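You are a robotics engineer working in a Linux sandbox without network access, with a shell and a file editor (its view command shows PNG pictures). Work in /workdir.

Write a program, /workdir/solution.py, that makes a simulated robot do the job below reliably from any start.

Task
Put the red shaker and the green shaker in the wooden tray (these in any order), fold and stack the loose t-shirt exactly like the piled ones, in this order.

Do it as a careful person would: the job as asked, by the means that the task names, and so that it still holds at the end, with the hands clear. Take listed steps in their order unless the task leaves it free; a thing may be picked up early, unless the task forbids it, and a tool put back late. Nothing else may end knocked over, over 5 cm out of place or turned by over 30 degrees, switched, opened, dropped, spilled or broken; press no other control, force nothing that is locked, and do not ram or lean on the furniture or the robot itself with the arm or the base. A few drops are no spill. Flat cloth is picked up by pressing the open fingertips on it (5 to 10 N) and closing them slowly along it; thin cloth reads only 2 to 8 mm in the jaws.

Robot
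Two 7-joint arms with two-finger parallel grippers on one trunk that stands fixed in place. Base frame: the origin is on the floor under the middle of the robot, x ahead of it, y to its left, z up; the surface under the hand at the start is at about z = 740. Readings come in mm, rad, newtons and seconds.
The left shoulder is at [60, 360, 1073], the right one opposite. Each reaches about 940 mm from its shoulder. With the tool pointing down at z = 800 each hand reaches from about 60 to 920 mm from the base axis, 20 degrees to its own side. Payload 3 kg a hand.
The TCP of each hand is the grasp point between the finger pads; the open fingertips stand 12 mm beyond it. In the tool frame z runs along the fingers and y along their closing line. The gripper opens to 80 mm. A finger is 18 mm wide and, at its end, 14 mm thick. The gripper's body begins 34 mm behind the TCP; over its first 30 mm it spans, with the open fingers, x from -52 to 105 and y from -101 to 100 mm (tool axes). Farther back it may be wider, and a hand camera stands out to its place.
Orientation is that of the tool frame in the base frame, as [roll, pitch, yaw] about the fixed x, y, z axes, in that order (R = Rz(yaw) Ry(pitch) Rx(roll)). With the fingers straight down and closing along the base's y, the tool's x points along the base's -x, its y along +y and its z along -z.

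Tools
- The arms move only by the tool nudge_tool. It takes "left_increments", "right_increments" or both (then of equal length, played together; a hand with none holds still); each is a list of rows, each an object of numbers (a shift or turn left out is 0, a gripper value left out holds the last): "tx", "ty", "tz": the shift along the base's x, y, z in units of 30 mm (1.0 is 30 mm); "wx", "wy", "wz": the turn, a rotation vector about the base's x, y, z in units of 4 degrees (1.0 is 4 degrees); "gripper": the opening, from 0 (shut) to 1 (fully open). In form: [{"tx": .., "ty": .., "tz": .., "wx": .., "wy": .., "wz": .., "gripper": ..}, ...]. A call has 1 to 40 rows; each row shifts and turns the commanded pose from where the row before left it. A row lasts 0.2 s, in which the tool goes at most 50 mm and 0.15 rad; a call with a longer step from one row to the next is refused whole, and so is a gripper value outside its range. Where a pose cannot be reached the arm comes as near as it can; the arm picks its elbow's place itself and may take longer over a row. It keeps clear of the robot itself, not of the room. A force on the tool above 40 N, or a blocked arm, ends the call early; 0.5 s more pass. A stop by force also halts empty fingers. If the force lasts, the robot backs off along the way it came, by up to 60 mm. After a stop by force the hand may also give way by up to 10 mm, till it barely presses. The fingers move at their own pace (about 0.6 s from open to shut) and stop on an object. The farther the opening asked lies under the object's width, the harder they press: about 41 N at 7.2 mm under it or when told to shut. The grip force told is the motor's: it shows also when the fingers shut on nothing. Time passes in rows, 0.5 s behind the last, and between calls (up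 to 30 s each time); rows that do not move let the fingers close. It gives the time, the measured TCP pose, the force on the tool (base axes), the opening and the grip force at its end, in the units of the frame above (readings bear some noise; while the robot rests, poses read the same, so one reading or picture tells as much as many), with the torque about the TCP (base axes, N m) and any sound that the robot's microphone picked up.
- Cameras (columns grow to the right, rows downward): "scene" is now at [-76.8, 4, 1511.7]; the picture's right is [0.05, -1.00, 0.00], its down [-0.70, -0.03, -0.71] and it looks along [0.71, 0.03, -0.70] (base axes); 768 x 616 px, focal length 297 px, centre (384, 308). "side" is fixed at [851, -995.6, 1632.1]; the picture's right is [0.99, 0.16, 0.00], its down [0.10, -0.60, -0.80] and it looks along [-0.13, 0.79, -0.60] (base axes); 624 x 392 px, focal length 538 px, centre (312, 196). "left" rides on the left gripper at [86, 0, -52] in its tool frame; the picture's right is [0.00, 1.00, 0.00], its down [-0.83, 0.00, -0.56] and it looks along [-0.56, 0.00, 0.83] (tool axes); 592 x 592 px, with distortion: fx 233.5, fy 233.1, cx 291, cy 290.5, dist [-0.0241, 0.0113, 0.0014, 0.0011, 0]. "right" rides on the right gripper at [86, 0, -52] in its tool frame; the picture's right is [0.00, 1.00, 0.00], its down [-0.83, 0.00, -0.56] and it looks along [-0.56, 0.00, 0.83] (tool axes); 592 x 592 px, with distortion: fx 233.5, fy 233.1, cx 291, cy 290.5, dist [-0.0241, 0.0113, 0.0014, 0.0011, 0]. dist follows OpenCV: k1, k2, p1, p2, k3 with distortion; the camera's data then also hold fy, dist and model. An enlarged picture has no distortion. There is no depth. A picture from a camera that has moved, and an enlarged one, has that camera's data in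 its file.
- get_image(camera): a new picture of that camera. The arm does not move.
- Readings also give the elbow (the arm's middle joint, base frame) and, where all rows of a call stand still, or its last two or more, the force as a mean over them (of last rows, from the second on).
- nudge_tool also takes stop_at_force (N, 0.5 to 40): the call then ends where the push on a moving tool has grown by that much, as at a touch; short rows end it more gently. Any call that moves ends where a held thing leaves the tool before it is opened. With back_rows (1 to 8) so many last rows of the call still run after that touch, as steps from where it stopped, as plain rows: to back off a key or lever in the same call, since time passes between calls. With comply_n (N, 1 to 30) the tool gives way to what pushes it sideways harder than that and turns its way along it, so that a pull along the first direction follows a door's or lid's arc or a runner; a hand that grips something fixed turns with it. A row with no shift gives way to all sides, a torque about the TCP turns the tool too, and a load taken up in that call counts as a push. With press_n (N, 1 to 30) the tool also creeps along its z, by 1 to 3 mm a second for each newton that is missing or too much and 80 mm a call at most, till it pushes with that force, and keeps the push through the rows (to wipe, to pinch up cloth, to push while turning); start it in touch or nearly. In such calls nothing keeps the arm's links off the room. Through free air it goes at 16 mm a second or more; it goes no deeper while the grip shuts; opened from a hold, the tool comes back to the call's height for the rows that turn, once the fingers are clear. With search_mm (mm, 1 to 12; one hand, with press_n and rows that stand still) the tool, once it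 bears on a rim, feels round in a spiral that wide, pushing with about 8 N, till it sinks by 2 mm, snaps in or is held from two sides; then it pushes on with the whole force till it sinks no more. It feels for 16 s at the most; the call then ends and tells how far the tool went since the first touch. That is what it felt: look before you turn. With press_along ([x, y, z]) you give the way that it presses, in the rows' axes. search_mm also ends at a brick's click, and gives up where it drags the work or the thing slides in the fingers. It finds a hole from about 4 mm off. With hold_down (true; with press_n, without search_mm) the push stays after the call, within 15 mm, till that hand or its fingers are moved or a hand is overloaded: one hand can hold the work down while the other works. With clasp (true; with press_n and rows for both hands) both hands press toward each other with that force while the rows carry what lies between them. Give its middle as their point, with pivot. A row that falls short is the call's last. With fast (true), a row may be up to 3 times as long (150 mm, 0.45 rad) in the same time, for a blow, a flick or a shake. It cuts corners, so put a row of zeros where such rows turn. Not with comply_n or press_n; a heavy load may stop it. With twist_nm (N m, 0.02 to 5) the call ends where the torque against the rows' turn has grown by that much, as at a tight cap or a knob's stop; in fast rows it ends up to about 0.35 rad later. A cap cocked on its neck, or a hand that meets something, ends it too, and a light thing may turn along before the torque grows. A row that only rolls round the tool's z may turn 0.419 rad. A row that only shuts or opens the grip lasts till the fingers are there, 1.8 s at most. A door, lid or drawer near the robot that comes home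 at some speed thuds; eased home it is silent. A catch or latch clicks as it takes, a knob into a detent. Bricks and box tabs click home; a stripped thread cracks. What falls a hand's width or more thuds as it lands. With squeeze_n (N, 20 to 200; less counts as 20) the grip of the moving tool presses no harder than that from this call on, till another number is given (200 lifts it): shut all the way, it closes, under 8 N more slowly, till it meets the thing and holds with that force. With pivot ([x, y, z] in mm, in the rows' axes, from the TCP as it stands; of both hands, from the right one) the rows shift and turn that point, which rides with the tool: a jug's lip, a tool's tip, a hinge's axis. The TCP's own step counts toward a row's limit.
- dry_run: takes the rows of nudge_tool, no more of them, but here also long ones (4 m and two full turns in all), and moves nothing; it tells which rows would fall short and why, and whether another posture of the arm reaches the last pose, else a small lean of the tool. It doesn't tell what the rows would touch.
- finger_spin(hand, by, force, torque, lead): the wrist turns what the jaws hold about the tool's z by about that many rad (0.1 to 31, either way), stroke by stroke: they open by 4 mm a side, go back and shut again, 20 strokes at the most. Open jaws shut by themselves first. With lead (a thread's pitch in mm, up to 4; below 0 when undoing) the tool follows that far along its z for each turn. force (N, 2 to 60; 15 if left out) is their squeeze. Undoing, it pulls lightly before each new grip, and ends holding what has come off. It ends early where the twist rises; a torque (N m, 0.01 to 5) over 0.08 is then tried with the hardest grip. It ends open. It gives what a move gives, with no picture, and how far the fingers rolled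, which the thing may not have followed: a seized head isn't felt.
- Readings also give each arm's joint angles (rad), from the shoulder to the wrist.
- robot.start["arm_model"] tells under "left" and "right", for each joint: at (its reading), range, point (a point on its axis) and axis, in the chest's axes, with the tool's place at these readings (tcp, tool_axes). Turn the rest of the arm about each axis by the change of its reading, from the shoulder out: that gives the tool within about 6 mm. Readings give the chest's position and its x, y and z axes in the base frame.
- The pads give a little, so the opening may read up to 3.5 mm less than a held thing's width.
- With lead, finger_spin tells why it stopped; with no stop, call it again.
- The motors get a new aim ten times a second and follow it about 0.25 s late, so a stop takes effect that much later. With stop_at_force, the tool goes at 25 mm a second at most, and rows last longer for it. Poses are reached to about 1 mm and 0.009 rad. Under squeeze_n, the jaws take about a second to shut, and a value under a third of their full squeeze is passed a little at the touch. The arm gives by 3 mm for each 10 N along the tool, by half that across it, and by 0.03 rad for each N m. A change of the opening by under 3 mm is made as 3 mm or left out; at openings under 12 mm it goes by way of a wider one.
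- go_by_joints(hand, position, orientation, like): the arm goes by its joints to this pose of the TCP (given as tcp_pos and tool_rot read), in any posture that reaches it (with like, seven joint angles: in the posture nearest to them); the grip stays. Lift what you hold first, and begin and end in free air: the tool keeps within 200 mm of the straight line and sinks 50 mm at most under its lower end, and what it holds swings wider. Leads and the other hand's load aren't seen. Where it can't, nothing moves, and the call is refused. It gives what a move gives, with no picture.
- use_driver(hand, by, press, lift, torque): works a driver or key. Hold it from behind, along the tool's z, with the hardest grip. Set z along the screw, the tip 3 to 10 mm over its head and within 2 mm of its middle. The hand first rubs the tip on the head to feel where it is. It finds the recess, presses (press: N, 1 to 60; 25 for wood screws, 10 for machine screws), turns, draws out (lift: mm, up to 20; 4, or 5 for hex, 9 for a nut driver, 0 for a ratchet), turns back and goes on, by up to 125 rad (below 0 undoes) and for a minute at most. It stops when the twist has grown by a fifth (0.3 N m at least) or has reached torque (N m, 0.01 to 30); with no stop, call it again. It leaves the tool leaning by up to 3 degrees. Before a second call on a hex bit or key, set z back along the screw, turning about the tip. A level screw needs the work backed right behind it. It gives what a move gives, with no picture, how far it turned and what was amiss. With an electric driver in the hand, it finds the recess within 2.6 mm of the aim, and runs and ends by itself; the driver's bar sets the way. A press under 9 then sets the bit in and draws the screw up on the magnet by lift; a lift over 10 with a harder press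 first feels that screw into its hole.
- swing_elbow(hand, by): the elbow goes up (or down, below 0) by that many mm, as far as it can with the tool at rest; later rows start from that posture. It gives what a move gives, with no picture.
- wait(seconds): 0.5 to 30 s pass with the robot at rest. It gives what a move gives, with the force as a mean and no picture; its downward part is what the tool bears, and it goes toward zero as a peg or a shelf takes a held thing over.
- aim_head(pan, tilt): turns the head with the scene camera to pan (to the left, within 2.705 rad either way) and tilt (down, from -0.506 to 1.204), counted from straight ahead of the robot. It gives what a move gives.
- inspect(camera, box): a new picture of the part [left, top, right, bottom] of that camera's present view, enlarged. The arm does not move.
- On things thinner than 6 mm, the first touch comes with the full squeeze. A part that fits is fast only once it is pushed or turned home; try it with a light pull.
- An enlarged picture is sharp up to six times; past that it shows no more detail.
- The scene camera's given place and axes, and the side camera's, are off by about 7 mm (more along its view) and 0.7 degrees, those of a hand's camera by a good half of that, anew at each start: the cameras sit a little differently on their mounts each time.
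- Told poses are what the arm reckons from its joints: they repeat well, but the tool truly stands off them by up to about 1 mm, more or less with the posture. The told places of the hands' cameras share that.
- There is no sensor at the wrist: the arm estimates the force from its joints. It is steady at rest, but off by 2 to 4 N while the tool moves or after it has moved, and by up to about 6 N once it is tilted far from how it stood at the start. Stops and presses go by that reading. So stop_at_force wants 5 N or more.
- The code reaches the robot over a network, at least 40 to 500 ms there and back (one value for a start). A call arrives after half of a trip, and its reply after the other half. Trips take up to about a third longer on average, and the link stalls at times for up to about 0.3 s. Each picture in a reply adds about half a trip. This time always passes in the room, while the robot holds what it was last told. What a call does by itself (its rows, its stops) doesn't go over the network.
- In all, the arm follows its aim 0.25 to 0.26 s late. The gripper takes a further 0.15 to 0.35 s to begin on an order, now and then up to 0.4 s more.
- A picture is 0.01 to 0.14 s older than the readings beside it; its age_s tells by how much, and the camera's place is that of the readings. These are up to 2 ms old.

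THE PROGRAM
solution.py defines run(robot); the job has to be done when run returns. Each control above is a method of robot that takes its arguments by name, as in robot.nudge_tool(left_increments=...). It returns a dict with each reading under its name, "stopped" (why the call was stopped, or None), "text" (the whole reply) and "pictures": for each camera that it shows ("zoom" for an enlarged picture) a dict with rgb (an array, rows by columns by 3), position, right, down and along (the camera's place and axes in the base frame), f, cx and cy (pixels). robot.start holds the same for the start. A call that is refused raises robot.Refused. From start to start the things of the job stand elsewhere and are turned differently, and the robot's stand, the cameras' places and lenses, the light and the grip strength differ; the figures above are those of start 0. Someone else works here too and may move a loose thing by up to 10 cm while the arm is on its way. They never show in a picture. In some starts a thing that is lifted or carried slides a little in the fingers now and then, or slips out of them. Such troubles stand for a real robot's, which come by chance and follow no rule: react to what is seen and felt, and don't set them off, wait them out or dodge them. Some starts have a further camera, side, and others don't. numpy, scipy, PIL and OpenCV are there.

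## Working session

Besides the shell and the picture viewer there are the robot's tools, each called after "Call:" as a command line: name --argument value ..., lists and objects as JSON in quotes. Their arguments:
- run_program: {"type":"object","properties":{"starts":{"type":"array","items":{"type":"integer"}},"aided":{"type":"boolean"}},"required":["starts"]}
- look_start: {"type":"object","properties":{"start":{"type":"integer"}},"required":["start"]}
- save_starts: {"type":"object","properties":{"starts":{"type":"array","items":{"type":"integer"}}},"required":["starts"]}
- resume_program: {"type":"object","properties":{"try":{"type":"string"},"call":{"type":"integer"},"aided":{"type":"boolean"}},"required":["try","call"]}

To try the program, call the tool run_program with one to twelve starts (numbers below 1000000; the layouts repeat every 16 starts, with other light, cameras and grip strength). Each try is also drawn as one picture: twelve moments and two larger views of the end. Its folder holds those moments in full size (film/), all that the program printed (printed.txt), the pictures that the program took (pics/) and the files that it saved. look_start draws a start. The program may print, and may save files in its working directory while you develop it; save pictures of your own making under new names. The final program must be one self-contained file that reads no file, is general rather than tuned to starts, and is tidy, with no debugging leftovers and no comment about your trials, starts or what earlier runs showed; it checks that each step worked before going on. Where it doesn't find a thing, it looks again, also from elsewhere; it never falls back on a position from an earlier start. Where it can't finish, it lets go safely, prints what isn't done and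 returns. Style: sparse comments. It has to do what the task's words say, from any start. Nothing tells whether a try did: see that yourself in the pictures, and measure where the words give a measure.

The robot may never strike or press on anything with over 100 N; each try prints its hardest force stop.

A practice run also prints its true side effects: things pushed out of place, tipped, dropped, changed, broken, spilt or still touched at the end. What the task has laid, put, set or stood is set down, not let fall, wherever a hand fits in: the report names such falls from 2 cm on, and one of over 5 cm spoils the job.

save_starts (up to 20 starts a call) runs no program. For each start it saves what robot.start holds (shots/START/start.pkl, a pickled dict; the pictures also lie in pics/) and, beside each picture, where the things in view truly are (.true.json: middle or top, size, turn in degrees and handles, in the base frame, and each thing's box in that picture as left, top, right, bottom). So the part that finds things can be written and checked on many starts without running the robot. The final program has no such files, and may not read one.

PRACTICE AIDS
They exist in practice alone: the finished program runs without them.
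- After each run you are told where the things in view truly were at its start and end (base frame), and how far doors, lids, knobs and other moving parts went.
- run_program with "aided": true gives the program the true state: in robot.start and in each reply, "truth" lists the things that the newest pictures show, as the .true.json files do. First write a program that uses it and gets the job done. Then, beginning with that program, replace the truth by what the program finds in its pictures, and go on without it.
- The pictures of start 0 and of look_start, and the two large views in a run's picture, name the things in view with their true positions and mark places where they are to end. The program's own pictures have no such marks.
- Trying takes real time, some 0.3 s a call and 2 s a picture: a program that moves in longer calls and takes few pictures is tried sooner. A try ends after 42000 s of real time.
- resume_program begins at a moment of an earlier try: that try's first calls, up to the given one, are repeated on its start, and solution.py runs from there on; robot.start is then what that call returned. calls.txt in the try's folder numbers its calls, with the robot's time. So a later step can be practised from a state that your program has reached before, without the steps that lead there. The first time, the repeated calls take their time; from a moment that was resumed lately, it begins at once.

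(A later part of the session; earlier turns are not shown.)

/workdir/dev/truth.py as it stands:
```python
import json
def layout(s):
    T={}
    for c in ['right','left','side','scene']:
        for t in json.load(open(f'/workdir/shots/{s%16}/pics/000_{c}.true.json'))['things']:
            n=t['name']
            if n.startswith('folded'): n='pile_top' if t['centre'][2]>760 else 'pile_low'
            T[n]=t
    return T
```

```bash
cd /workdir && cat src/c_bench.py src/d_shape.py
```

```text
# ---------------------------------------------------------------- the work place

TABLE_THICKNESS, SILL_ROOM = 25.0, 65.0


class Bench:
    """The table and what is on it, as the robot has seen and felt it."""

    def __init__(self, robot):
        self.arms = Arms(robot)
        CLOCK[0] = self.arms  # DEV
        self.table = 740.0
        self.touch = {}
        self.middle = self.front = self.back = self.clear = None

    def parked(self, hand):
        return pose((330.0, 600.0 * SIDE[hand]), self.table + 380)

    def park(self):
        arms = self.arms
        if any(np.abs(arms.aim[h] - self.parked(h)).max() > 0.01 for h in HANDS):
            low = [h for h in HANDS if arms.aim[h][2] < self.table + 170]
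            rise = [{h: shifted(arms.aim[h], z=self.table + 170 - arms.aim[h][2]) for h in low}] if low else []
            arms.play(*rise, {h: self.parked(h) for h in HANDS})
        for hand in HANDS:
            if abs(arms.state[hand + '_joint angles'][2]) > 0.9:
                arms.travel(hand, self.parked(hand))

    def overview(self):
        """An enlarged head-camera picture of the working part of the table."""
        corners = [[*(self.middle + [dx, dy]), self.table] for dx in (-230, 400) for dy in (-400, 520)]
        return self.arms.picture('scene', self.head_view.box_round(corners))

    def garments(self, picture):
        """The pile, which shows a print and is compact, and the loose shirt."""
        cloth = [b for b in picture.blobs(picture.colour('yellow'), self.table + 35, 100)
                 if 18000 < b.area < 250000 and b.share_around(picture.colour('grey')) > 0.4]
        printed = [b for b in cloth if b.solidity > 0.75 and b.share_inside(picture.colour('print')) > 0.03]
        pile = max(printed, key=lambda b: b.solidity, default=None)
        loose = max((b for b in cloth if b is not pile), key=lambda b: b.area, default=None)
        return pile, loose

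    def survey(self):
        """Turns the head to the work, calibrates the cameras, maps the free table and feels its height."""
        arms = self.arms
        self.park()
        for pan in (None, 0.0, 0.5, -0.5):
            if pan is not None:
                arms.note(arms.robot.aim_head(pan=pan, tilt=0.8))
            pile, loose = self.garments(arms.picture('scene', [150, 150, 618, 470]))
            if pile and loose:
                break
        else:
            raise Trouble('the pile and the loose t-shirt were not found')
        self.middle = (pile.centre + loose.centre) / 2
        arms.note(arms.robot.aim_head(pan=angle_of(self.middle + 100), tilt=0.8))
        self.head_view = arms.picture('scene')
        views = [('scene', self.overview())]
        for dx, dy, z, yaw, lean_x, lean_y in ((-90, 250, 250, 0, 0, 0), (-110, 230, 270, -0.7, -0.35, 0),
                                               (-30, 240, 210, -1.4, 0, 0.35), (30, 260, 260, -2.8, 0.3, 0)):
            arms.play({h: pose(self.middle + [dx, dy * SIDE[h]], self.table + z, yaw * SIDE[h],
                               (lean_x, lean_y * SIDE[h])) for h in HANDS}, {'rows': 1})
            views += [(h, arms.picture(h)) for h in HANDS]
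        arms.mounts = calibrate(views, Grid(self.middle - [320, 620], self.middle + [480, 780], 2.0), self.table)
        for name, picture in views:
            picture.origin, picture.axes = picture.corrected(arms.mounts.get(name, np.zeros(6)))
        self.views = views
        self.find_edges(views[0][1])
        self.map_table(views[0][1])

    def find_edges(self, picture):
        """The table's near edge, and how far the hands may go towards the wall and its sill."""
        grid = Grid(self.middle - [330, 100], self.middle + [620, 350], 2.0)
        x = grid.xy[:, 0, 0]
        floor = grid.sample(picture, picture.colour('brown'), self.table).mean(1) > 0.5
        foot = x[floor & (x < self.middle[0])].max(initial=x[0])
        self.front = foot + (foot - picture.origin[0]) * TABLE_THICKNESS / (picture.origin[2] - self.table)
        light = cv2.GaussianBlur(grid.sample(picture, picture.light, self.table), (0, 0), 1.5)
        step = np.median(np.gradient(light, axis=0), 1)
        step = np.abs(step - ndimage.median_filter(step, 21)) * (x > self.front + 480) * (x < self.front + 680)
        self.back = x[np.argmax(step > 0.6 * step.max())] - SILL_ROOM
        log('front', self.front, 'back', self.back)  # DEV

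    def map_table(self, picture):
        """How far each place of the table lies from things and edges."""
        grid = self.grid = Grid(self.middle - [330, 520], self.middle + [520, 720], 3.0)
        grey = grid.sample(picture, picture.colour('grey'), self.table) > 0.5
        light = cv2.GaussianBlur(grid.sample(picture, picture.light, self.table), (0, 0), 1.2)
        smooth = np.hypot(*np.gradient(light)) < 0.045
        labels, _ = ndimage.label(ndimage.binary_opening(grey & smooth, iterations=4))
        near = np.linalg.norm(grid.xy - self.middle, axis=-1) < 200
        bare = labels == np.bincount(labels[near & (labels > 0)]).argmax()
        specks, _ = ndimage.label(~bare)
        bare |= np.bincount(specks.ravel())[specks] < 80
        self.bare = bare
        self.clear = ndimage.distance_transform_edt(bare) * grid.cell
        cv2.imwrite('bare.png', bare[::-1, ::-1].astype(np.uint8) * 255)  # DEV

    def free_spot(self, hands, wanted):
        """A bare place near the wanted one that these hands reach."""
        xy = self.grid.xy
        beyond = np.max([np.linalg.norm(xy - self.arms.shoulder[h][:2], axis=-1) for h in hands], 0) - 750
        score = np.minimum(self.clear, 95) - 0.1 * np.linalg.norm(xy - wanted, axis=-1) - 2 * np.maximum(beyond, 0)
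        return xy[np.unravel_index(score.argmax(), score.shape)]

    def feel_table(self, hand):
        """The told height at which this hand's open fingertips just touch the table."""
        arms = self.arms
        xy = self.free_spot([hand], self.middle + [-60, 100 * SIDE[hand]])
        level = self.table + FINGERTIP
        arms.play({hand: pose(xy, level + 150), OTHER[hand]: self.parked(OTHER[hand]), 'grip': {hand: 30}},
                  {hand: pose(xy, level + 14)}, {'rows': 1})
        if arms.play({hand: pose(xy, level - 20), 'speed': 12}, stop_at_force=8):
            self.touch[hand] = arms.aim[hand][2]
        arms.play({hand: pose(xy, level + 150)})

    def leant(self, hand, p, most=0.4, slack=10.0):
        """The pose, leant away from the shoulder as far as the reach asks for."""
        outward = heading(self.arms.bearing(hand, p))
        for lean in np.arange(0, most + 0.01, 0.025):
            q = np.append(p[:4], p[4:] + lean * outward)
            if self.arms.slack(hand, q) >= slack:
                break
        return q


class ShakerStep:
    def __init__(self, bench):
        self.bench, self.arms = bench, bench.arms
        self.tray = None

    def look(self):
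        """Where the shakers are, from the head or else from above with either hand."""
        bench, arms = self.bench, self.arms
        bench.park()
        eggs, tray = {}, None
        for camera, spot in (('scene', None), ('right', (60, -120)), ('left', (60, 200)), ('right', (120, -260))):
            if spot is None:
                picture = bench.overview()
                bench.map_table(picture)
            else:
                above = bench.leant(camera, pose(bench.middle + spot, bench.table + 300))
                arms.play({camera: above, OTHER[camera]: bench.parked(OTHER[camera]), 'grip': {camera: FULL_OPENING}})
                picture = arms.picture(camera)
            tray = tray or find_tray(picture, bench.table)
            for colour in ('red', 'green'):
                blob = find_egg(picture, colour, bench.table)
                if blob is not None and colour not in eggs:
                    eggs[colour] = blob.centre
            if tray and len(eggs) == 2:
                break
        self.tray = tray or self.tray
        if self.tray is None:
            raise Trouble('the tray was not found')
        return eggs

    def run(self):
        """Gives the shakers that are not in the tray at the end."""
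        for attempt in range(11):
            eggs = self.look()
            inside = [c for c, xy in eggs.items() if self.tray.room(xy) > -8]
            outside = sorted(set(eggs) - set(inside), key=lambda c: np.linalg.norm(eggs[c] - self.tray.centre))
            log('eggs', eggs, 'tray', self.tray.centre, self.tray.angle, 'inside', inside)  # DEV
            if not outside or attempt == 10:
                return [c for c in ('red', 'green') if c not in inside]
            self.move(outside[0], eggs[outside[0]], inside[0] if inside else None, eggs)

    def move(self, colour, xy, inside, eggs):
        bench, arms = self.bench, self.arms
        filler = min(HANDS, key=lambda h: np.linalg.norm(self.tray.centre - arms.shoulder[h][:2]))
        grasp = pose(xy, bench.table + EGG_RADIUS)
        direct = arms.slack(filler, grasp) > -25 or arms.slack(filler, grasp) > arms.slack(OTHER[filler], grasp)
        hand = filler if direct else OTHER[filler]
        other = eggs[inside] if inside else None
        releases = egg_releases(bench, filler, self.tray, other)
        if not releases:
            raise Trouble('the tray is out of reach')
        if not self.pick(hand, colour, xy, releases[0][3] if direct else 0.0):
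            return
        if direct:
            for release in self.aim_at_tray(hand, releases[0], inside, other)[:6]:
                if not self.holding(hand) or self.set_down(hand, release):
                    return
        for _ in range(3):
            if self.holding(hand):
                spot = bench.free_spot(HANDS, (xy + self.tray.centre) / 2)
                yaw = arms.yaw_near(hand, spot, 0.0, 0.0)
                if self.set_down(hand, pose(spot, bench.table + EGG_RADIUS + EGG_GRIP_ABOVE + 1, yaw)):
                    return
                xy = bench.middle - [100, 0]

    def holding(self, hand):
        return 30 < self.arms.opening(hand) < 58

    def pick(self, hand, colour, xy, yaw):
        bench, arms = self.bench, self.arms
        above = bench.leant(hand, pose(xy, bench.table + 150))
        arms.play({hand: above, OTHER[hand]: bench.parked(OTHER[hand]), 'grip': {hand: FULL_OPENING}})
        grasp = None
        for _ in range(5):
            blob = find_egg(arms.picture(hand), colour, bench.table, xy)
            if blob is None:
                return False
            seen, axis = fit_egg(blob)
            settled = grasp is not None and np.linalg.norm(seen - xy) < 8 and abs(wrap(axis - yaw, math.pi)) < 0.3
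            xy, yaw = seen, arms.yaw_near(hand, seen, axis, yaw)
            grasp = bench.leant(hand, pose(xy, bench.table + EGG_RADIUS + EGG_GRIP_ABOVE, yaw))
            if xy[0] + rotation(grasp).apply(HAND_HULL)[:, 0].max() > bench.back:
                yaw = grasp[3] = arms.yaw_near(hand, seen, axis, 0.0)
            grasp[:3] = np.append(xy, blob.z) - EGG_GRIP_ABOVE * rotation(grasp).apply([0, 0, 1])
            grasp[2] = max(grasp[2], bench.table + 15 + 46 * abs(rotation(grasp).apply([0, 1, 0])[2]))
            log('egg', colour, xy, axis, grasp)  # DEV
            if settled:
                break
            arms.play({hand: shifted(grasp, z=95)})
        arms.play({hand: shifted(grasp, z=45), 'grip': {hand: 64}}, {hand: grasp, 'speed': 70})
        if not arms.arrived(hand, grasp, 8):
            return False
        arms.play({'grip': {hand: 0}}, {'rows': 2}, squeeze_n=25)
        log('gripped', arms.opening(hand), arms.state[hand + '_finger_force'])  # DEV
        if not self.holding(hand):
            arms.play({'grip': {hand: 64}})
            return False
        arms.play({hand: shifted(grasp, z=30), 'speed': 80}, {hand: shifted(grasp, z=85), 'speed': 150})
        return self.holding(hand)

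    def aim_at_tray(self, hand, release, inside, other):
        """Carries the shaker to the tray and looks again where there is room in it."""
        bench, arms = self.bench, self.arms
        outward = arms.bearing(hand, release)
        camera_up = abs(release[3] - outward) > 1.8
        view = pose(self.tray.centre - (135 if camera_up else 60) * heading(outward), bench.table + 135,
                    outward - camera_up * SIDE[hand] * 3.0, camera_up * 0.5 * heading(outward))
        arms.play({hand: bench.leant(hand, view), 'speed': 200})
        if not self.holding(hand):
            return []
        picture = arms.picture(hand)
        tray = find_tray(picture, bench.table, self.tray.centre)
        if tray is None or np.abs(tray.half - self.tray.half).max() > 5:
            log('tray not seen well from the hand')  # DEV
            arms.play({hand: shifted(arms.aim[hand], (-120, 0), 30), 'speed': 200})
            tray = find_tray(arms.picture(hand), bench.table, self.tray.centre)
        if tray is not None and np.abs(tray.half - self.tray.half).max() < 5:
            self.tray = tray
        blob = inside and find_egg(picture, inside, bench.table + TRAY_WALL, self.tray.centre)
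        log('tray', self.tray.centre, self.tray.angle, self.tray.half, 'other', blob.centre if blob else other)  # DEV
        return egg_releases(bench, hand, self.tray, blob.centre if blob else other)

    def set_down(self, hand, release):
        """Opens the fingers only where the shaker is down; gives whether it let go."""
        arms = self.arms
        over = shifted(release, z=self.bench.table + 95 - release[2])
        way = [{hand: over, 'speed': 200}, {hand: shifted(release, z=42), 'speed': 80}]
        if not arms.feasible(*way, {hand: release}):
            return False
        if not arms.play(*way) and self.holding(hand):
            arms.play({hand: release}, stop_at_force=7)
        log('release', release, 'at', arms.aim[hand] - release, arms.force(hand), arms.opening(hand))  # DEV
        down = arms.arrived(hand, release, 9)
        if down:
            arms.play({'grip': {hand: arms.opening(hand) + 9}}, {'rows': 2}, squeeze_n=200)
        arms.play({hand: shifted(arms.aim[hand], z=45), 'speed': 70}, {hand: over})
        return down


# ---------------------------------------------------------------- the shirt's shape

# One half of the flat shirt: along its axis from the hem, and sideways.
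HEM, ARMPIT, CUFF, SLEEVE, SHOULDER, NECK = (0, 155), (240, 157), (228, 191), (305, 254), (380, 142), (432, 53)
HALF_PATTERN = np.array([HEM, ARMPIT, CUFF, SLEEVE, SHOULDER, NECK, (420, 22)], float)
PATTERN = np.vstack([HALF_PATTERN, HALF_PATTERN[::-1] * [1, -1]])
PRINT_MIDDLE, COLLAR_RISE = (260.0, 0.0), 12.0
STEP = 5.0


def resampled(polygon, step=STEP):
    """Evenly spaced points round a polygon, and their outward normals."""
    closed = np.vstack([polygon, polygon[:1]])
    along = np.append(0, np.cumsum(np.linalg.norm(np.diff(closed, axis=0), axis=1)))
    points = np.column_stack([np.interp(np.arange(0, along[-1], step), along, c) for c in closed.T])
    if cv2.contourArea(points.astype(np.float32), oriented=True) < 0:
        points = points[::-1]
    tangents = np.roll(points, -2, 0) - np.roll(points, 2, 0)
    return points, tangents[:, ::-1] * [1, -1] / np.maximum(np.linalg.norm(tangents, axis=1, keepdims=True), 1e-6)


def tidied(mask):
    return ndimage.binary_closing(ndimage.binary_opening(mask, iterations=2), iterations=3)


class Silhouette:
    """The largest patch of a mask of cloth, and where the print shows in it."""

    def __init__(self, grid, mask, printed):
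        labels, count = ndimage.label(mask)
        if not count or np.bincount(labels[mask]).max() * grid.cell ** 2 < 4000:
            raise Trouble('the loose t-shirt is not in sight')
        mask = ndimage.binary_fill_holes(labels == np.bincount(labels[mask]).argmax())
        printed = grid.xy[ndimage.binary_opening(printed & mask)]
        self.grid, self.mask, self.printed = grid, mask, printed if len(printed) > 30 else printed[:0]
        contour = max(cv2.findContours(mask.astype(np.uint8), cv2.RETR_EXTERNAL, cv2.CHAIN_APPROX_NONE)[0], key=len)
        outline = ndimage.gaussian_filter1d(grid.place(contour[:, 0, ::-1]), 1.2, axis=0, mode='wrap')
        self.points, self.normals = resampled(outline)
        self.points += self.normals * grid.cell / 2
        self.tree = spatial.cKDTree(np.hstack([self.points, 22 * self.normals]))
        self.area = mask.sum() * grid.cell ** 2
        self.centre = grid.xy[mask].mean(0)

    def tips(self):
        """The corners and lobes of the outline, each with the way that it points."""
        span = 7
        chords = self.points - (np.roll(self.points, span, 0) + np.roll(self.points, -span, 0)) / 2
        bulge = np.sum(chords * self.normals, 1)
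        peaks = (bulge > 8) & (bulge == ndimage.maximum_filter1d(bulge, 11, mode='wrap'))
        return [(self.points[k], unit(chords[k])) for k in np.flatnonzero(peaks)]


def folded_pattern(near, far=-math.inf, start=0.0):
    """The pattern's outline once what lies beyond these lines is folded in."""
    points = resampled(PATTERN, 1.0)[0]
    points = points[(points[:, 1] < near) & (points[:, 1] > far)]
    return np.maximum(points, [start, -math.inf])


def one_side_folded(crease):
    return folded_pattern(crease) if crease > 0 else folded_pattern(math.inf, crease)


def shoulder_line(sideways):
    return np.interp(abs(sideways), [NECK[1], SHOULDER[1]], [NECK[0], SHOULDER[0]])


class Fit:
    """A flat outline, laid where its edges run along the silhouette's."""

    def __init__(self, shape, origin, angle, outline=PATTERN):
        self.shape, self.origin, self.angle = shape, np.array(origin, float), angle
        self.points, self.normals = resampled(outline)
        for tolerance in (16, 14, 12, 10, 8, 7, 6):
            points, normals, gaps, weights = self.agreement(tolerance)
            middle = weights @ points / max(weights.sum(), 1e-9)
            arms = (points - middle) / 150
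            slopes = np.column_stack([normals, arms[:, 0] * normals[:, 1] - arms[:, 1] * normals[:, 0]])
            move = np.linalg.solve(slopes.T * weights @ slopes + 0.5 * np.eye(3), slopes.T @ (weights * gaps))
            self.origin = placed(self.origin - middle, middle + move[:2], move[2] / 150)
            self.angle += move[2] / 150
        self.matched = self.agreement(12)[3]
        outline = outline.astype(np.float32)
        self.beyond = np.array([-cv2.pointPolygonTest(outline, (float(a), float(b)), True)
                                for a, b in self.local(shape.points)])
        self.score = STEP * (self.matched.sum() - np.clip((self.beyond - 12) / 50, 0, 1).sum())
        if len(shape.printed):
            self.score += 150 - 2.5 * min(np.linalg.norm(shape.printed.mean(0) - self.place(PRINT_MIDDLE)), 100)

    def place(self, local):
        return placed(local, self.origin, self.angle)

    def local(self, points):
        return relative(points, self.origin, self.angle)

    def agreement(self, tolerance):
        points, normals = self.place(self.points), placed(self.normals, np.zeros(2), self.angle)
        unlike, nearest = self.shape.tree.query(np.hstack([points, 22 * normals]))
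        gaps = np.sum((self.shape.points[nearest] - points) * normals, 1)
        return points, normals, gaps, np.exp(-0.5 * (unlike / (tolerance + 2)) ** 4)

    def seen(self, local, radius):
        """The share of the outline round this point that shows in the silhouette."""
        return self.matched[np.linalg.norm(self.points - local, axis=1) < radius].mean()

    def edge(self, axis, sign, low, high):
        """Where the silhouette ends along (0) or across (1) the pattern, between two places on the other axis."""
        points, normals = self.local(self.shape.points), placed(self.shape.normals, np.zeros(2), -self.angle)
        chosen = (normals[:, axis] * sign > 0.5) & (points[:, 1 - axis] > low) & (points[:, 1 - axis] < high)
        return np.median(points[chosen, axis]) if chosen.any() else math.nan

    def site(self, local, radius=50):
        """Where a point near the outline lies, going by the edges next to it."""
        _, normals, gaps, weights = self.agreement(16)
        weights = weights * (np.linalg.norm(self.points - local, axis=1) < radius)
        return self.place(local) + np.linalg.solve(normals.T * weights @ normals + 0.7 * np.eye(2),
                                                   normals.T @ (weights * gaps))


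def fit_pattern(shape, cell=12.0):
    """Lets pairs of like edges vote for where the pattern lies, and refines the best places."""
    points, normals = resampled(PATTERN)
    grid = Grid(shape.centre - 900, shape.centre + 900, cell)
    places = []
    for angle in np.radians(np.arange(0, 360, 6)):
        i, j = np.nonzero(shape.normals @ placed(normals, np.zeros(2), angle).T > 0.97)
        origins = shape.points[i] - placed(points[j], np.zeros(2), angle)
        votes = np.zeros(grid.shape)
        np.add.at(votes, tuple(np.clip(np.round(grid.index(origins)).astype(int), 0, grid.shape[0] - 1).T), 1)
        votes = ndimage.gaussian_filter(votes, 0.8)
        peaks = np.argwhere((votes == ndimage.maximum_filter(votes, 5)) & (votes > 0.6 * votes.max()))
        places += [(votes[tuple(k)], grid.place(k), angle) for k in peaks]
    places.sort(key=lambda p: -p[0])
    return max((Fit(shape, origin, angle) for _, origin, angle in places[:70]), key=lambda f: f.score)


class Pile:
    """The folded shirts as a box: its middle, the way that the collars point, half sizes and height."""

    def __init__(self, blobs, table):
        self.table = table
        prints = [np.argwhere(b.picture.colour('red') & (b.filled() > 0))[:, ::-1] for b in blobs]
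        if min(map(len, prints)) < 10:
            raise Trouble('the print of the piled shirts was not seen')

        def marks(height):
            return np.array([b.picture.on_level(p, table + height).mean(0) for b, p in zip(blobs, prints)])

        self.height = min(np.arange(10.0, 100.0), key=lambda height: marks(height).var(0).sum())
        middle, mark = blobs[-1].centre, marks(self.height).mean(0)
        v = optimize.least_squares(lambda v: np.concatenate([b.misfit(self.corners(v[:2], v[2], v[3:])) for b in blobs]),
                                   [*middle, angle_of(middle - mark), 100.0, 90.0], loss='soft_l1', f_scale=2).x
        self.centre, self.angle, self.half = v[:2], v[2], v[3:]
        self.mark = relative(mark, self.centre, self.angle)

    def corners(self, centre, angle, half):
        rim = np.sign(COMPASS + 1e-6) * (half - 14) + 14 * COMPASS
        rims = [np.column_stack([rim, np.full(len(rim), z)]) for z in (8, self.height - 6)]
        collar = [(half[0] + COLLAR_RISE, k * NECK[1], self.height - 6) for k in (-1, 1)]
        return placed(np.vstack([*rims, collar]), centre, angle, self.table)

    def outline(self):
        return self.corners(self.centre, self.angle, self.half)[:, :2]

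    def follow(self, blob):
        """Takes over the place of a patch that has the pile's outline, if it has been moved."""
        if blob is not None:
            v, misfit = blob.fit(lambda v: self.corners(v[:2], v[2], self.half), [*blob.centre, self.angle])
            if misfit < 4 and (np.linalg.norm(v[:2] - self.centre) > 5 or abs(v[2] - self.angle) > 0.04):
                self.centre, self.angle = v[:2], v[2]
```

```bash
cd /workdir && cat src/b_shakers.py && cat dev/build.sh && (time timeout 550 python3 dev/mock.py 3 4 5 6 15 11 2>&1 | tail -60 | cut -c1-220)
```

```text
# ---------------------------------------------------------------- shakers

EGG_RADIUS, EGG_HALF_LENGTH, EGG_GRIP_ABOVE = 21.0, 27.5, 4.0
TRAY_HEIGHT, TRAY_WALL = 35.0, 5.0
BALL = np.array([[math.cos(a), math.sin(a) * math.cos(b), math.sin(a) * math.sin(b)]
                 for a in np.linspace(0, math.pi, 17) for b in np.linspace(0, 2 * math.pi, 24, endpoint=False)])


def find_egg(picture, colour, table, near=None):
    """The patch of that colour which has a shaker's size and does not lie on cloth."""
    best, best_cost = None, 1.0
    yellow = picture.colour('yellow')
    for blob in picture.blobs(picture.colour(colour), table + EGG_RADIUS):
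        slant = -unit(np.append(blob.centre, blob.z) - picture.origin)[2]
        size = blob.area * slant / (math.pi * EGG_RADIUS * (EGG_RADIUS + EGG_HALF_LENGTH) / 2)
        if not (0.3 < size < 1.6 and blob.whole and slant > 0.4) or blob.share_around(yellow) > 0.5:
            continue
        on_table = blob.share_around(picture.colour('grey') | picture.colour('brown') | yellow)
        cost = abs(math.log(size)) * 0.6 + 2 * (1 - blob.solidity) + (1 - on_table)
        if near is not None:
            cost += max(0.0, np.linalg.norm(blob.centre - near) - 130) / 200
        if cost < best_cost:
            best, best_cost = blob, cost
    return best


def fit_egg(blob):
    """The middle of a lying egg's thickest part and the direction of its long axis."""
    def model(v):
        points = BALL * [EGG_HALF_LENGTH, EGG_RADIUS, EGG_RADIUS] * v[3]
        points[:, 0] += v[4] * (np.abs(points[:, 0]) / EGG_HALF_LENGTH - 1)
        return placed(points, v[:2], v[2], blob.z)

    v, _ = min((blob.fit(model, [*blob.centre, a, 1.0, 0.0]) for a in (0.0, 1.05, 2.1)), key=lambda r: r[1])
    return v[:2] - 0.5 * np.clip(v[4], -4, 4) * heading(v[2]), v[2]


class Tray:
    def __init__(self, blob, table):
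        corner = 14.0
        arcs = np.array([heading(a) for a in np.linspace(0.01, 2 * math.pi + 0.01, 32, endpoint=False)])

        def model(v):
            rings = [np.sign(arcs) * (v[3:5] - corner - inset) + corner * arcs for inset in (0.0, 4.0)]
            points = [np.column_stack([r, np.full(len(r), z)]) for r, z in zip(rings, (TRAY_HEIGHT, 0.0))]
            return placed(np.vstack(points), v[:2], v[2], table)

        centre, sides, degrees = cv2.minAreaRect(blob.outline.astype(np.float32))
        v, self.misfit = blob.fit(model, [*centre, math.radians(degrees), sides[0] / 2, sides[1] / 2])
        self.centre, self.angle, self.half = v[:2], v[2], v[3:5]
        if self.half[0] < self.half[1]:
            self.angle, self.half = self.angle + math.pi / 2, self.half[::-1]

    def room(self, points):
        """How far points lie inside the walls."""
        return (self.half - TRAY_WALL - np.abs(relative(points, self.centre, self.angle))).min(-1)


def find_tray(picture, table, near=None):
    grey, brown = picture.colour('grey'), picture.colour('brown')
    mask = brown | picture.colour('red') | picture.colour('green')
    mask = cv2.morphologyEx(mask.astype(np.uint8), cv2.MORPH_CLOSE, np.ones((5, 5), np.uint8))
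    trays = []
    for blob in picture.blobs(mask, table + TRAY_HEIGHT, least=100):
        if not (9000 < blob.area < 36000 and blob.solidity > 0.8 and blob.whole):
            continue
        if near is not None and np.linalg.norm(blob.centre - near) > 220:
            continue
        if blob.share_inside(brown) > 0.45 and blob.share_around(grey) > 0.55:
            trays.append(Tray(blob, table))
    trays = [t for t in trays if t.misfit < 5 and t.half[1] > 35]
    return min(trays, key=lambda t: t.misfit, default=None)


def egg_releases(bench, hand, tray, other):
    """Poses for setting an egg down in the tray, those first that leave it and the fingers most room."""
    arms = bench.arms
    ring = np.array([heading(a) for a in np.linspace(0, 2 * math.pi, 16, endpoint=False)])
    fingers = [(u, s * v) for u in (-13, 0, 13) for v in (24, 41) for s in (-1, 1)]
    footprint = np.vstack([ring * [EGG_HALF_LENGTH, EGG_RADIUS], 9 * ring[::4], fingers])
    grid = np.stack(np.meshgrid(np.arange(-48, 49, 3.0), np.arange(-30, 31, 3.0)), -1).reshape(-1, 2)
    offsets = placed(grid, np.zeros(2), tray.angle)
    outward = arms.bearing(hand, tray.centre)
    farther = offsets @ heading(outward)
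    options = []
    for way in outward + np.radians(np.arange(-90, 91, 7.5)):
        points = tray.centre + offsets[:, None] + placed(footprint, np.zeros(2), way)
        room = tray.room(points).min(1)
        if other is None:
            score = np.minimum(room, 5) + 0.12 * np.abs(grid[:, 0]) + 0.06 * farther
        else:
            apart = np.linalg.norm(points - other, axis=-1).min(1) - EGG_RADIUS - 3
            score = np.minimum(np.minimum(room, 6), 0.5 * apart + 2) + 0.02 * (room + apart)
        for degrees, camera_up in ((0, False), (8, False), (15, False), (20, True), (25, True), (30, True), (35, True)):
            if degrees and abs(way - outward) > 1.1 or camera_up and SIDE[hand] * (outward - way) > 0.14:
                continue
            lean = math.radians(degrees)
            resting = TRAY_WALL + math.hypot(EGG_RADIUS * math.cos(lean), EGG_HALF_LENGTH * math.sin(lean))
            p = pose(tray.centre - EGG_GRIP_ABOVE * math.sin(lean) * heading(way), 0.0,
                     way - camera_up * SIDE[hand] * math.pi, lean * heading(way))
            hull = rotation(p).apply(HAND_HULL)
            p[2] = bench.table + max(resting + 2 + EGG_GRIP_ABOVE * math.cos(lean), TRAY_HEIGHT + 3 - hull[:, 2].min())
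            possible = (arms.slack(hand, p) - farther > 4) & (p[0] + offsets[:, 0] + hull[:, 0].max() < bench.back)
            value = np.where(possible, score - 3 * lean - 0.5 * abs(way - outward), -np.inf)
            if value.max() > -12:
                options.append((value.max(), shifted(p, offsets[value.argmax()])))
    return [p for _, p in sorted(options, key=lambda o: -o[0])]

#!/bin/bash
cd /workdir; cat src/a_core.py src/a2_calib.py src/b_shakers.py src/c_bench.py $(ls src/[d-x]_*.py 2>/dev/null) src/z_dev.py "$@" > solution.py; python3 -m py_compile solution.py
/workdir/dev/mock.py:48: RuntimeWarning: invalid value encountered in cast
  cv2.fillPoly(im,[p.project(pts).round().astype(np.int32)],col)
3 ok t 185 6 []
4 Trouble('the t-shirt could not be folded') t 397 12 []
5 ok t 190 6 []
6 ok t 189 6 []
15 ok t 185 6 [{'left near': (0, array([304., 236., 831.,  -2.,   0.,  -0.]))}, {'left near': (0, array([304., 235., 831.,  -2.,   0.,  -0.]))}]
11 ok t 190 6 []
real	2m1.983s
user	2m1.414s
sys	0m0.561s
```

```bash
cd /workdir && cat dev/mock.py && (time timeout 550 python3 dev/mock.py 4 2>&1 | tail -60 | cut -c1-220); ls -t tmp | head
```

```text
import sys,pickle,cv2,numpy as np,math,os
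sys.path.insert(0,'/workdir'); sys.path.insert(0,'/workdir/dev')
import solution as S
from truth import layout
from scipy.spatial.transform import Rotation as R
os.makedirs('/workdir/tmp/mock',exist_ok=True); os.chdir('/workdir/tmp/mock')
OFF=[(0,0),(0,0),(0,100),(-50,-150),(-100,-300),(0,100),(0,100),(0,50),(0,100),(0,0),(0,-100),(0,150),(0,0),(-100,-200),(0,100),(-150,-150)]
class Robot:
    class Refused(Exception): pass
    def __init__(s,k):
        s.start=pickle.load(open('/workdir/shots/%d/start.pkl'%k,'rb')); s.st={a:b for a,b in s.start.items() if a!='pictures'}
        s.T=layout(k); s.off=np.array(OFF[k],float); s.arms=None; s.step=None; s.worst=[]; s.printed=None
        c=np.array(s.T['yellow t-shirt']['centre'][:2]); s.shirt=c+np.array([(86,-103),(0,-115),(-30,-70),(-80,-60),(-106,40),(-50,75),(-30,135),(50,100),(80,50)],float)
        s.lays=0
    def dry_run(s,**k): return {'text':'ok'}
    def go_by_joints(s,hand,position,orientation,like):
        assert len(like)==7; s.st[hand+'_tcp_pos']=position; s.st[hand+'_tool_rot']=orientation; s.st['t']+=3; s.st[hand+'_joint angles']=like
        q=s.arms.measured(hand,0.)
        if s.arms.slack(hand,q)<2: s.worst.append(('travel',hand,q.round(2)))
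        return {**s.st,'stopped':None,'text':''}
    def nudge_tool(s,left_increments=None,right_increments=None,**opt):
        n=0; low={}
        for h,rows in (('left',left_increments),('right',right_increments)):
            if rows is None: continue
            n=len(rows); assert 0<n<=40
            p=np.array(s.st[h+'_tcp_pos'],float); r=R.from_euler('xyz',s.st[h+'_tool_rot'])
            for row in rows:
                d=np.array([row.get(k,0) for k in ('tx','ty','tz')])*30; w=np.radians(np.array([row.get(k,0) for k in ('wx','wy','wz')])*4)
                assert np.isfinite(d).all() and np.linalg.norm(d)<=50 and np.linalg.norm(w)<=0.15,(d,w)
                p=p+d; r=R.from_rotvec(w)*r
                if 'gripper' in row:
                    was=s.st[h+'_opening']; s.st[h+'_opening']=row['gripper']*80 or 3.0
                    if was<10 and row['gripper']>0 and h=='right': s.event='open'
                s.st[h+'_tcp_pos']=p.tolist(); s.st[h+'_tool_rot']=r.as_euler('xyz').tolist()
                if s.arms:
                    q=s.arms.measured(h,0.); sl=s.arms.slack(h,q)
                    if np.linalg.norm(q[:2]-s.arms.shoulder[h][:2])<290: low[h+' near']=(0,q.round())
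                    if sl<2 and sl<low.get(h,(9,))[0]: low[h]=(round(sl),q.round(2))
                    if s.step and s.step.cloth.hits(q): low[h+' hits']=(0,q.round(2))
        s.st['t']+=n*0.2+0.7
        if low: S.log('  !!',low); s.worst.append(low)
        return {**s.st,'stopped':None,'text':''}
    def render(s,d):
        p=S.Picture({**d,'rgb':np.zeros(d['shape'],np.uint8)}); im=np.full(d['shape'],(120,80,50),np.uint8)
        def poly(pts,col,z=None):
            pts=np.asarray(pts,float)
            if z is not None: pts=np.column_stack([pts,np.full(len(pts),z)])
            cv2.fillPoly(im,[p.project(pts).round().astype(np.int32)],col)
        g=np.array([(x,y) for x,y in [(450,y) for y in range(-370,591,40)]+[(1100,y) for y in range(591,-371,-40)]],float)
        poly(g+s.off,(150,150,150),740)
        t=s.T['pile_top']; c=np.array(t['centre'][:2]); a=math.radians(t['yaw']+90)
        box=S.placed([(x*98,y*90,z) for x in(-1,1) for y in(-1,1) for z in (745,770)],c,a)
        cv2.fillPoly(im,[cv2.convexHull(p.project(box).round().astype(np.int32))],(230,190,70))
        poly(S.placed([(-75,-32),(-75,32),(-43,32),(-43,-32)],c,a),(220,60,50),774)
        st=s.step
        if st:
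            cl=st.cloth; L,Rr=(cl.tip(h) for h in S.HANDS); hold=[cl.holds([h]) for h in S.HANDS]
            if hold==[True,False]: s.shirt=L+np.array([(30,0),(60,-250),(20,-380),(-60,-300),(-30,0)],float)
            if all(hold):
                z=s.arms.aim['left'][2]-12; P=S.placed(S.one_side_folded(-92),np.array([z-80,Rr[1]-15]),math.pi/2); poly([[Rr[0],q[1],q[0]] for q in P],(230,190,70))
                if s.lays!=2: poly([[Rr[0],Rr[1]+245+dy,z-dz] for dy,dz in((-16,50),(16,50),(16,114),(-16,114))],(220,60,50))
                return im
        poly(s.shirt,(230,190,70),743)
        return im
    def pic(s,camera,box=None):
        if camera=='scene':
            d=dict(s.start['pictures']['scene']); d['shape']=(616,768,3)
            if box:
                k=min(768/(box[2]-box[0]),616/(box[3]-box[1])); d['f']*=k; d['cx']=(d['cx']-box[0])*k; d['cy']=(d['cy']-box[1])*k
        elif camera=='side': d=dict(s.start['pictures']['side']); d['shape']=(392,624,3)
        else:
            d=dict(s.start['pictures'][camera]); r=R.from_euler('xyz',s.st[camera+'_tool_rot']); d['shape']=(592,592,3)
            d.update(position=np.array(s.st[camera+'_tcp_pos'])+r.apply([86,0,-52]),right=r.apply([0,1,0]),down=r.apply([-0.829,0,-0.559]),along=r.apply([-0.559,0,0.829]))
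        d['rgb']=s.render(d); s.st['t']+=0.3
        return {**s.st,'pictures':{camera if box is None else 'zoom':d}}
    def get_image(s,camera): return s.pic(camera)
    def inspect(s,camera,box): return s.pic(camera,box)
class FakeTray: pass
def go(k,variant=None):
    open('log.txt','w').close(); S.CLOCK[2]=0; S.V.clear(); S.V.update(variant or {})
    r=Robot(k); b=S.Bench(r); r.arms=b.arms
    b.middle=(np.array(r.T['pile_top']['centre'][:2])+r.T['yellow t-shirt']['centre'][:2])/2
    b.head_view=b.arms.picture('scene'); b.front,b.back=450+r.off[0],985+r.off[0]; b.touch=dict.fromkeys(S.HANDS,752.2)
    tray=FakeTray(); tray.centre=np.array(r.T['shaker tray']['top'][:2]); tray.angle=math.radians(r.T['shaker tray']['yaw']); tray.half=np.array([75,55.])
    st=getattr(S,'DevStep',S.ShirtStep)(b,tray); r.step=st; cl=st.cloth
    old=cl.let_go
    def let_go(*a,**kw):
        L,Rr=(cl.tip(h) for h in S.HANDS); who=sys._getframe(1).f_code.co_name; old(*a,**kw); r.lays+=1
        if who=='spread':
            d=np.array([(488,-40),(500,380),(560,455),(600,420),(700,355),(745,320),(735,285),(762,180),(792,95),(692,75),(682,128)],float)
            F=S.placed(np.array([S.HEM,S.ARMPIT,S.CUFF,S.SLEEVE,S.SHOULDER,S.NECK,(420,22),(420,-22),(432,-53),(380,-142),(330,-230)],float)*[1,1]-S.HEM,Rr,math.radians(141))
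            r.shirt=S.placed(np.array([S.HEM,S.ARMPIT,S.CUFF,S.SLEEVE,S.SHOULDER,S.NECK,(420,22),(420,-22),(432,-53),(380,-142),(310,-245)],float)*[1,-1]-[0,-155],Rr-[10,15],math.radians(90-53))
        elif who=='lay_from_side' and a[0][0]<0: r.shirt=S.placed(S.folded_pattern(st.width/2),np.array([b.front+20+92,Rr[1]-16]),math.pi/2)
        elif who=='lay_from_side': r.shirt=S.placed(S.folded_pattern(92,-92),np.array([Rr[0]-87,Rr[1]-16]),math.pi/2)
        elif who=='fold_in_half': r.shirt=S.placed(S.folded_pattern(92,-92,208)-[220,0],(L+Rr)/2,math.pi/2+0.2)
    cl.let_go=let_go
    try: st.run(); res='ok'
    except S.Trouble as e: res=repr(e)
    L=open('log.txt').read()
    print(k,res,'t %.0f'%r.st['t'],r.lays,[w for w in r.worst if 'left hits' not in w][:4])
    return L
if __name__=='__main__':
    ks=[int(a) for a in sys.argv[1:]]
    for k in ks: L=go(k)
    if len(ks)==1: print('\n'.join(l[:170] for l in L.split('\n') if ' None' not in l))
[238.8|57] tips [array([ 662.45, -348.05]), array([ 482.62, -346.83]), array([662.05,  61.27]), array([520.04,  82.05]), array([626.56,  81.09]), array([481.66,  57.86])]
[241.8|57] travel left [ 497.54 -330.09  912.96   -4.15    0.08   -0.13] [ 1.01  0.8   0.    1.    0.    1.1  -3.14]  [ 0.  0.  0.  0. -0. -0.]
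[244.2|57] down l[ 498. -330.  749.] o50.0 f0 F[0. 0. 0.]
[246.1|57] shut l[ 498. -330.  749.] o3.0 f0 F[0. 0. 0.] dz [np.float64(-4.0)]
[254.1|57] ends [array([ 533.5 , -334.87]), array([ 477.63, -268.35])]
[257.1|57] travel right [ 533.5  -334.87  912.2     1.57    0.      0.  ] [ 0.05 -0.24  0.    2.27  0.    1.1  -1.52]  [ 0.  0.  0.  0. -0. -0.]
[259.0|57] down r[ 534. -335.  758.] o46.0 f0 F[0. 0. 0.]
[260.9|57] shut r[ 534. -335.  758.] o3.0 f0 F[0. 0. 0.] dz [np.float64(6.0)]
[264.5|57] taut 489.59999999999997 357.62338435551874 [520.    22.5  187.94] l[ 500.  101. 1142.] o3.0 f0 F[0. 0. 0.] r[ 500. -409. 1142.] o3.0 f0 F[0. 0. 0.]
[269.4|57]   !! {'left hits': (0, array([410.  ,  91.27, 770.2 ,  -1.57,   0.  ,   0.  ]))}
[274.9|58] fit any score 1025 origin [ 307.38 -289.25] angle 37 matched 0.62 area 105
[274.9|58] side 1 [1. 0. 0.]
[274.9|58] side -1 [1.   0.15 1.  ]
[277.9|58] travel left [675.15 -25.59 912.48  -2.37   0.04   0.03] [ 0.56  0.56  0.    1.34  0.    1.1  -1.81]  [ 0.  0.  0.  0. -0. -0.]
[280.9|58] travel right [ 410.28 -501.35  912.2     0.77    0.      0.  ] [-0.38 -0.54  0.    2.46  0.    1.1  -1.15]  [0. 0. 0. 0. 0. 0.]
[283.0|58] down l[ 675. -136.  757.] o26.0 f0 F[0. 0. 0.] r[ 410. -391.  757.] o26.0 f0 F[0. 0. 0.]
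[284.9|58] shut l[ 675. -136.  757.] o3.0 f0 F[0. 0. 0.] r[ 410. -391.  757.] o3.0 f0 F[0. 0. 0.] dz [np.float64(5.0), np.float64(5.0)]
[289.9|58] stretched 368.7934835089194 -> 385.0 l[ 696.   50. 1131.] o3.0 f0 F[0. 0. 0.] r[ 696. -335. 1131.] o3.0 f0 F[0. 0. 0.]
[290.2|58] fit hanging score 1582 origin [1036.61 -349.8 ] angle 90 matched 1.00 area 111
[290.2|58] hanging clean False print 499 [-81.87 259.53] holds [[399.5432794376897, -82.96548788427212], [14.54518124506792, -81.75536885528157]] beyond 2.307311542805324
[294.5|58]   !! {'left hits': (0, array([383.  ,  49.5 , 761.2 ,  -1.57,   0.  ,   0.  ]))}
[300.4|58] fit any score 1041 origin [ 462.79 -350.45] angle 90 matched 0.63 area 114
[300.4|58] side 1 [0.61 0.47 0.  ]
[300.4|58] side -1 [1. 1. 1.]
[303.4|58] travel left [560.54 147.76 912.2   -1.57  -0.    -0.  ] [ 0.4  -0.02  0.    2.13  0.    1.1  -1.17]  [0. 0. 0. 0. 0. 0.]
[306.4|58] travel right [ 560.01 -445.74  912.2     1.57    0.      0.  ] [-0.17 -0.13  0.    2.21  0.    1.1  -1.74]  [ 0.  0.  0.  0. -0. -0.]
[308.5|58] down l[561.  38. 757.] o26.0 f0 F[0. 0. 0.] r[ 560. -336.  757.] o26.0 f0 F[0. 0. 0.]
[310.4|58] shut l[561.  38. 757.] o3.0 f0 F[0. 0. 0.] r[ 560. -336.  757.] o3.0 f0 F[0. 0. 0.] dz [np.float64(5.0), np.float64(5.0)]
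[314.8|58] stretched 373.50380804771953 -> 383.50380804771953 l[ 681.   49. 1116.] o3.0 f0 F[0. 0. 0.] r[ 681. -334. 1116.] o3.0 f0 F[0. 0. 0.]
[315.1|58] fit hanging score 1580 origin [1021.01 -349.15] angle 90 matched 1.00 area 111
[315.1|58] hanging clean True print 498 [-81.7  259.56] holds [[398.19676379630795, -83.30048205788613], [14.694161429483584, -82.33883504598724]] beyond 2.30037854663073
[321.6|58] laid l[660.  49. 764.] o3.0 f0 F[0. 0. 0.] r[ 660. -334.  764.] o3.0 f0 F[0. 0. 0.]
[321.6|58]   !! {'left hits': (0, array([659.63,  48.75, 764.2 ,  -1.57,   0.  ,  -0.  ]))}
[327.9|58] fit strip score 1209 origin [ 568.34 -349.15] angle 90 matched 0.99 area 77
[330.9|58] travel right [ 568.38 -138.06 1030.      0.41    0.      0.  ] [ 0.41  0.02  0.    2.11  0.    1.1  -0.  ]  [ 0.  0.  0.  0. -0.  0.]
[335.1|58] travel right [ 330. -600. 1120.    0.    0.    0.] [-0.73 -0.6   0.    2.5   0.    1.1  -0.73]  [0. 0. 0. 0. 0. 0.]
[335.4|59] fit any score 486 origin [508.11  72.89] angle 270 matched 0.31 area 78
[338.4|59] travel left [ 572.76 -138.79 1040.     -3.76    0.      0.  ] [ 0.77  0.53  0.    1.39  0.    1.1  -2.98]  [ 0.  0.  0.  0. -0.  0.]
[339.6|75] tips [array([ 662.45, -348.05]), array([ 482.62, -346.83]), array([662.05,  61.27]), array([520.04,  82.05]), array([626.56,  81.09]), array([481.66,  57.86])]
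[342.6|75] travel left [ 497.54 -330.09  912.96   -4.15    0.08   -0.13] [ 1.01  0.8   0.    1.    0.    1.1  -3.14]  [ 0.  0.  0.  0. -0. -0.]
[345.0|75] down l[ 498. -330.  749.] o50.0 f0 F[0. 0. 0.]
[346.9|75] shut l[ 498. -330.  749.] o3.0 f0 F[0. 0. 0.] dz [np.float64(-4.0)]
[354.9|76] ends [array([ 533.5 , -334.87]), array([ 477.63, -268.35])]
[357.9|76] travel right [ 533.5  -334.87  912.2     1.57    0.      0.  ] [ 0.05 -0.24  0.    2.27  0.    1.1  -1.52]  [ 0.  0.  0.  0. -0. -0.]
[359.8|76] down r[ 534. -335.  758.] o46.0 f0 F[0. 0. 0.]
[361.7|76] shut r[ 534. -335.  758.] o3.0 f0 F[0. 0. 0.] dz [np.float64(6.0)]
[365.3|76] taut 489.59999999999997 357.62338435551874 [520.    22.5  187.94] l[ 500.  101. 1142.] o3.0 f0 F[0. 0. 0.] r[ 500. -409. 1142.] o3.0 f0 F[0. 0. 0.]
[370.2|76]   !! {'left hits': (0, array([410.  ,  91.27, 770.2 ,  -1.57,   0.  ,   0.  ]))}
[375.7|76] fit any score 1025 origin [ 307.38 -289.25] angle 37 matched 0.62 area 105
[375.7|76] side 1 [1. 0. 0.]
[375.7|76] side -1 [1.   0.15 1.  ]
[378.7|76] travel left [675.15 -25.59 912.48  -2.37   0.04   0.03] [ 0.56  0.56  0.    1.34  0.    1.1  -1.81]  [ 0.  0.  0.  0. -0. -0.]
[381.7|76] travel right [ 410.28 -501.35  912.2     0.77    0.      0.  ] [-0.38 -0.54  0.    2.46  0.    1.1  -1.15]  [0. 0. 0. 0. 0. 0.]
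[383.8|76] down l[ 675. -136.  757.] o26.0 f0 F[0. 0. 0.] r[ 410. -391.  757.] o26.0 f0 F[0. 0. 0.]
[385.7|76] shut l[ 675. -136.  757.] o3.0 f0 F[0. 0. 0.] r[ 410. -391.  757.] o3.0 f0 F[0. 0. 0.] dz [np.float64(5.0), np.float64(5.0)]
[390.7|76] stretched 368.7934835089194 -> 385.0 l[ 696.   50. 1131.] o3.0 f0 F[0. 0. 0.] r[ 696. -335. 1131.] o3.0 f0 F[0. 0. 0.]
[391.0|76] fit hanging score 1582 origin [1036.61 -349.8 ] angle 90 matched 1.00 area 111
[391.0|76] hanging clean False print 499 [-81.87 259.53] holds [[399.5432794376897, -82.96548788427212], [14.54518124506792, -81.75536885528157]] beyond 2.307311542805324
[395.3|76]   !! {'left hits': (0, array([383.  ,  49.5 , 761.2 ,  -1.57,   0.  ,   0.  ]))}

mock
src_009
m.png
a3.png
a2.png
a1.png
a0.png
m1.png
m_side.png
m_scene.png
real	1m17.206s
user	1m17.155s
sys	0m0.254s
```

```bash
cd /workdir && grep -h "room" runs/009_start*/log.txt | cut -c1-250; grep -h "room" tmp/mock/log.txt | cut -c1-250; ls runs; python3 - <<'E'
import sys; sys.path.insert(0,'dev')
from truth import layout
for k in (4,13,15,10):
    T=layout(k); print(k,{n:(t.get('centre') or t.get('top')) for n,t in T.items()})
E
```

```text
[113.2|332] pile [ 595.44 -229.06] -0.07918109373936466 [98.88 89.67] 34.0 room -132.93357845622376 526.6468059936415 size 184.3342677357956 221.76961861990375
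[127.5|394] pile [ 447.32 -401.61] 0.09098362824717532 [98.6  89.92] 34.0 room -304.32981453764046 350.8673470078843 size 184.83512259486858 221.19858432416515
[104.5|381] pile [ 539.95 -404.24] 0.018966729081536106 [97.64 89.04] 36.0 room -313.6253788726834 283.96998927360255 size 183.08508602941666 219.28485340132275
[132.0|390] pile [ 500.5  -554.83] -0.007828965002497057 [97.46 89.34] 36.0 room -464.94723165930554 167.2867175607537 size 183.68301146358354 218.91525909229972
[115.4|399] pile [ 595.24 -137.38] -0.017973762052344838 [98.13 89.2 ] 35.0 room -46.76441517212294 652.4596780540571 size 183.40731167744633 220.26992647027737
[335.1|1251] pile [ 594.74 -158.18] 0.07494817950438862 [99.28 89.35] 33.0 room -62.66903543322104 586.4616707302683 size 183.70898315554234 222.55542378945484
[6.3|0] pile [ 505.62 -555.25] 0.010094313120721813 [100.69  94.81] 34.0 room -459.56244504643496 152.5 size 194.62860963190897 225.37578380093197
002_start0
003_start0
004_start16
004_start17
004_start18
004_start19
004_start20
004_start21
004_start22
004_start23
004_start24
004_start25
004_start26
004_start27
005_start19
005_start20
005_start22
005_start27
005_start29
005_start31
006_start12
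006_start15
006_start2
006_start20
006_start6
006_start9
007_start0
007_start1
007_start10
007_start12
007_start7
007_start9
008_start0
008_start1
008_start12
008_start2
008_start7
008_start9
009_start0
009_start15
009_start3
009_start4
009_start5
009_start6
4 {'red shaker': [440.0, -247.0, 760.0], 'shaker tray': [828.0, -458.0, 745.0], 'green shaker': [636.0, -346.0, 760.0], 'yellow t-shirt': [580.0, -176.0, 766.0], 'pile_top': [506.0, -555.0, 771.0], 'pile_low': [516.0, -551.0, 750.0], 'pickup ring': [525.0, -820.0, 744.0], 'tension nut': [499.0, 299.0, 818.0], 'gold pickup': [660.0, -735.0, 752.0]}
13 {'red shaker': [475.0, -177.0, 760.0], 'shaker tray': [761.0, -417.0, 745.0], 'green shaker': [648.0, -272.0, 760.0], 'yellow t-shirt': [596.0, -41.0, 766.0], 'pile_top': [499.0, -447.0, 771.0], 'pile_low': [509.0, -448.0, 750.0], 'pickup ring': [525.0, -720.0, 744.0], 'tension nut': [499.0, 399.0, 818.0], 'wooden tray': [761.0, -417.0, 757.0], 'gold pickup': [660.0, -635.0, 752.0]}
15 {'red shaker': [491.0, -185.0, 760.0], 'shaker tray': [801.0, -275.0, 745.0], 'green shaker': [412.0, -153.0, 760.0], 'yellow t-shirt': [540.0, 32.0, 766.0], 'pile_top': [451.0, -403.0, 771.0], 'pile_low': [463.0, -394.0, 750.0], 'gold pickup': [610.0, -585.0, 752.0], 'wooden tray': [801.0, -275.0, 757.0], 'pickup ring': [475.0, -585.0, 744.0], 'tension nut': [449.0, 449.0, 818.0]}
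10 {'red shaker': [535.0, -93.0, 760.0], 'shaker tray': [905.0, -243.0, 745.0], 'green shaker': [611.0, -182.0, 760.0], 'yellow t-shirt': [724.0, 51.0, 766.0], 'pile_top': [592.0, -344.0, 771.0], 'pile_low': [602.0, -340.0, 750.0], 'tension nut': [599.0, 499.0, 818.0]}
```

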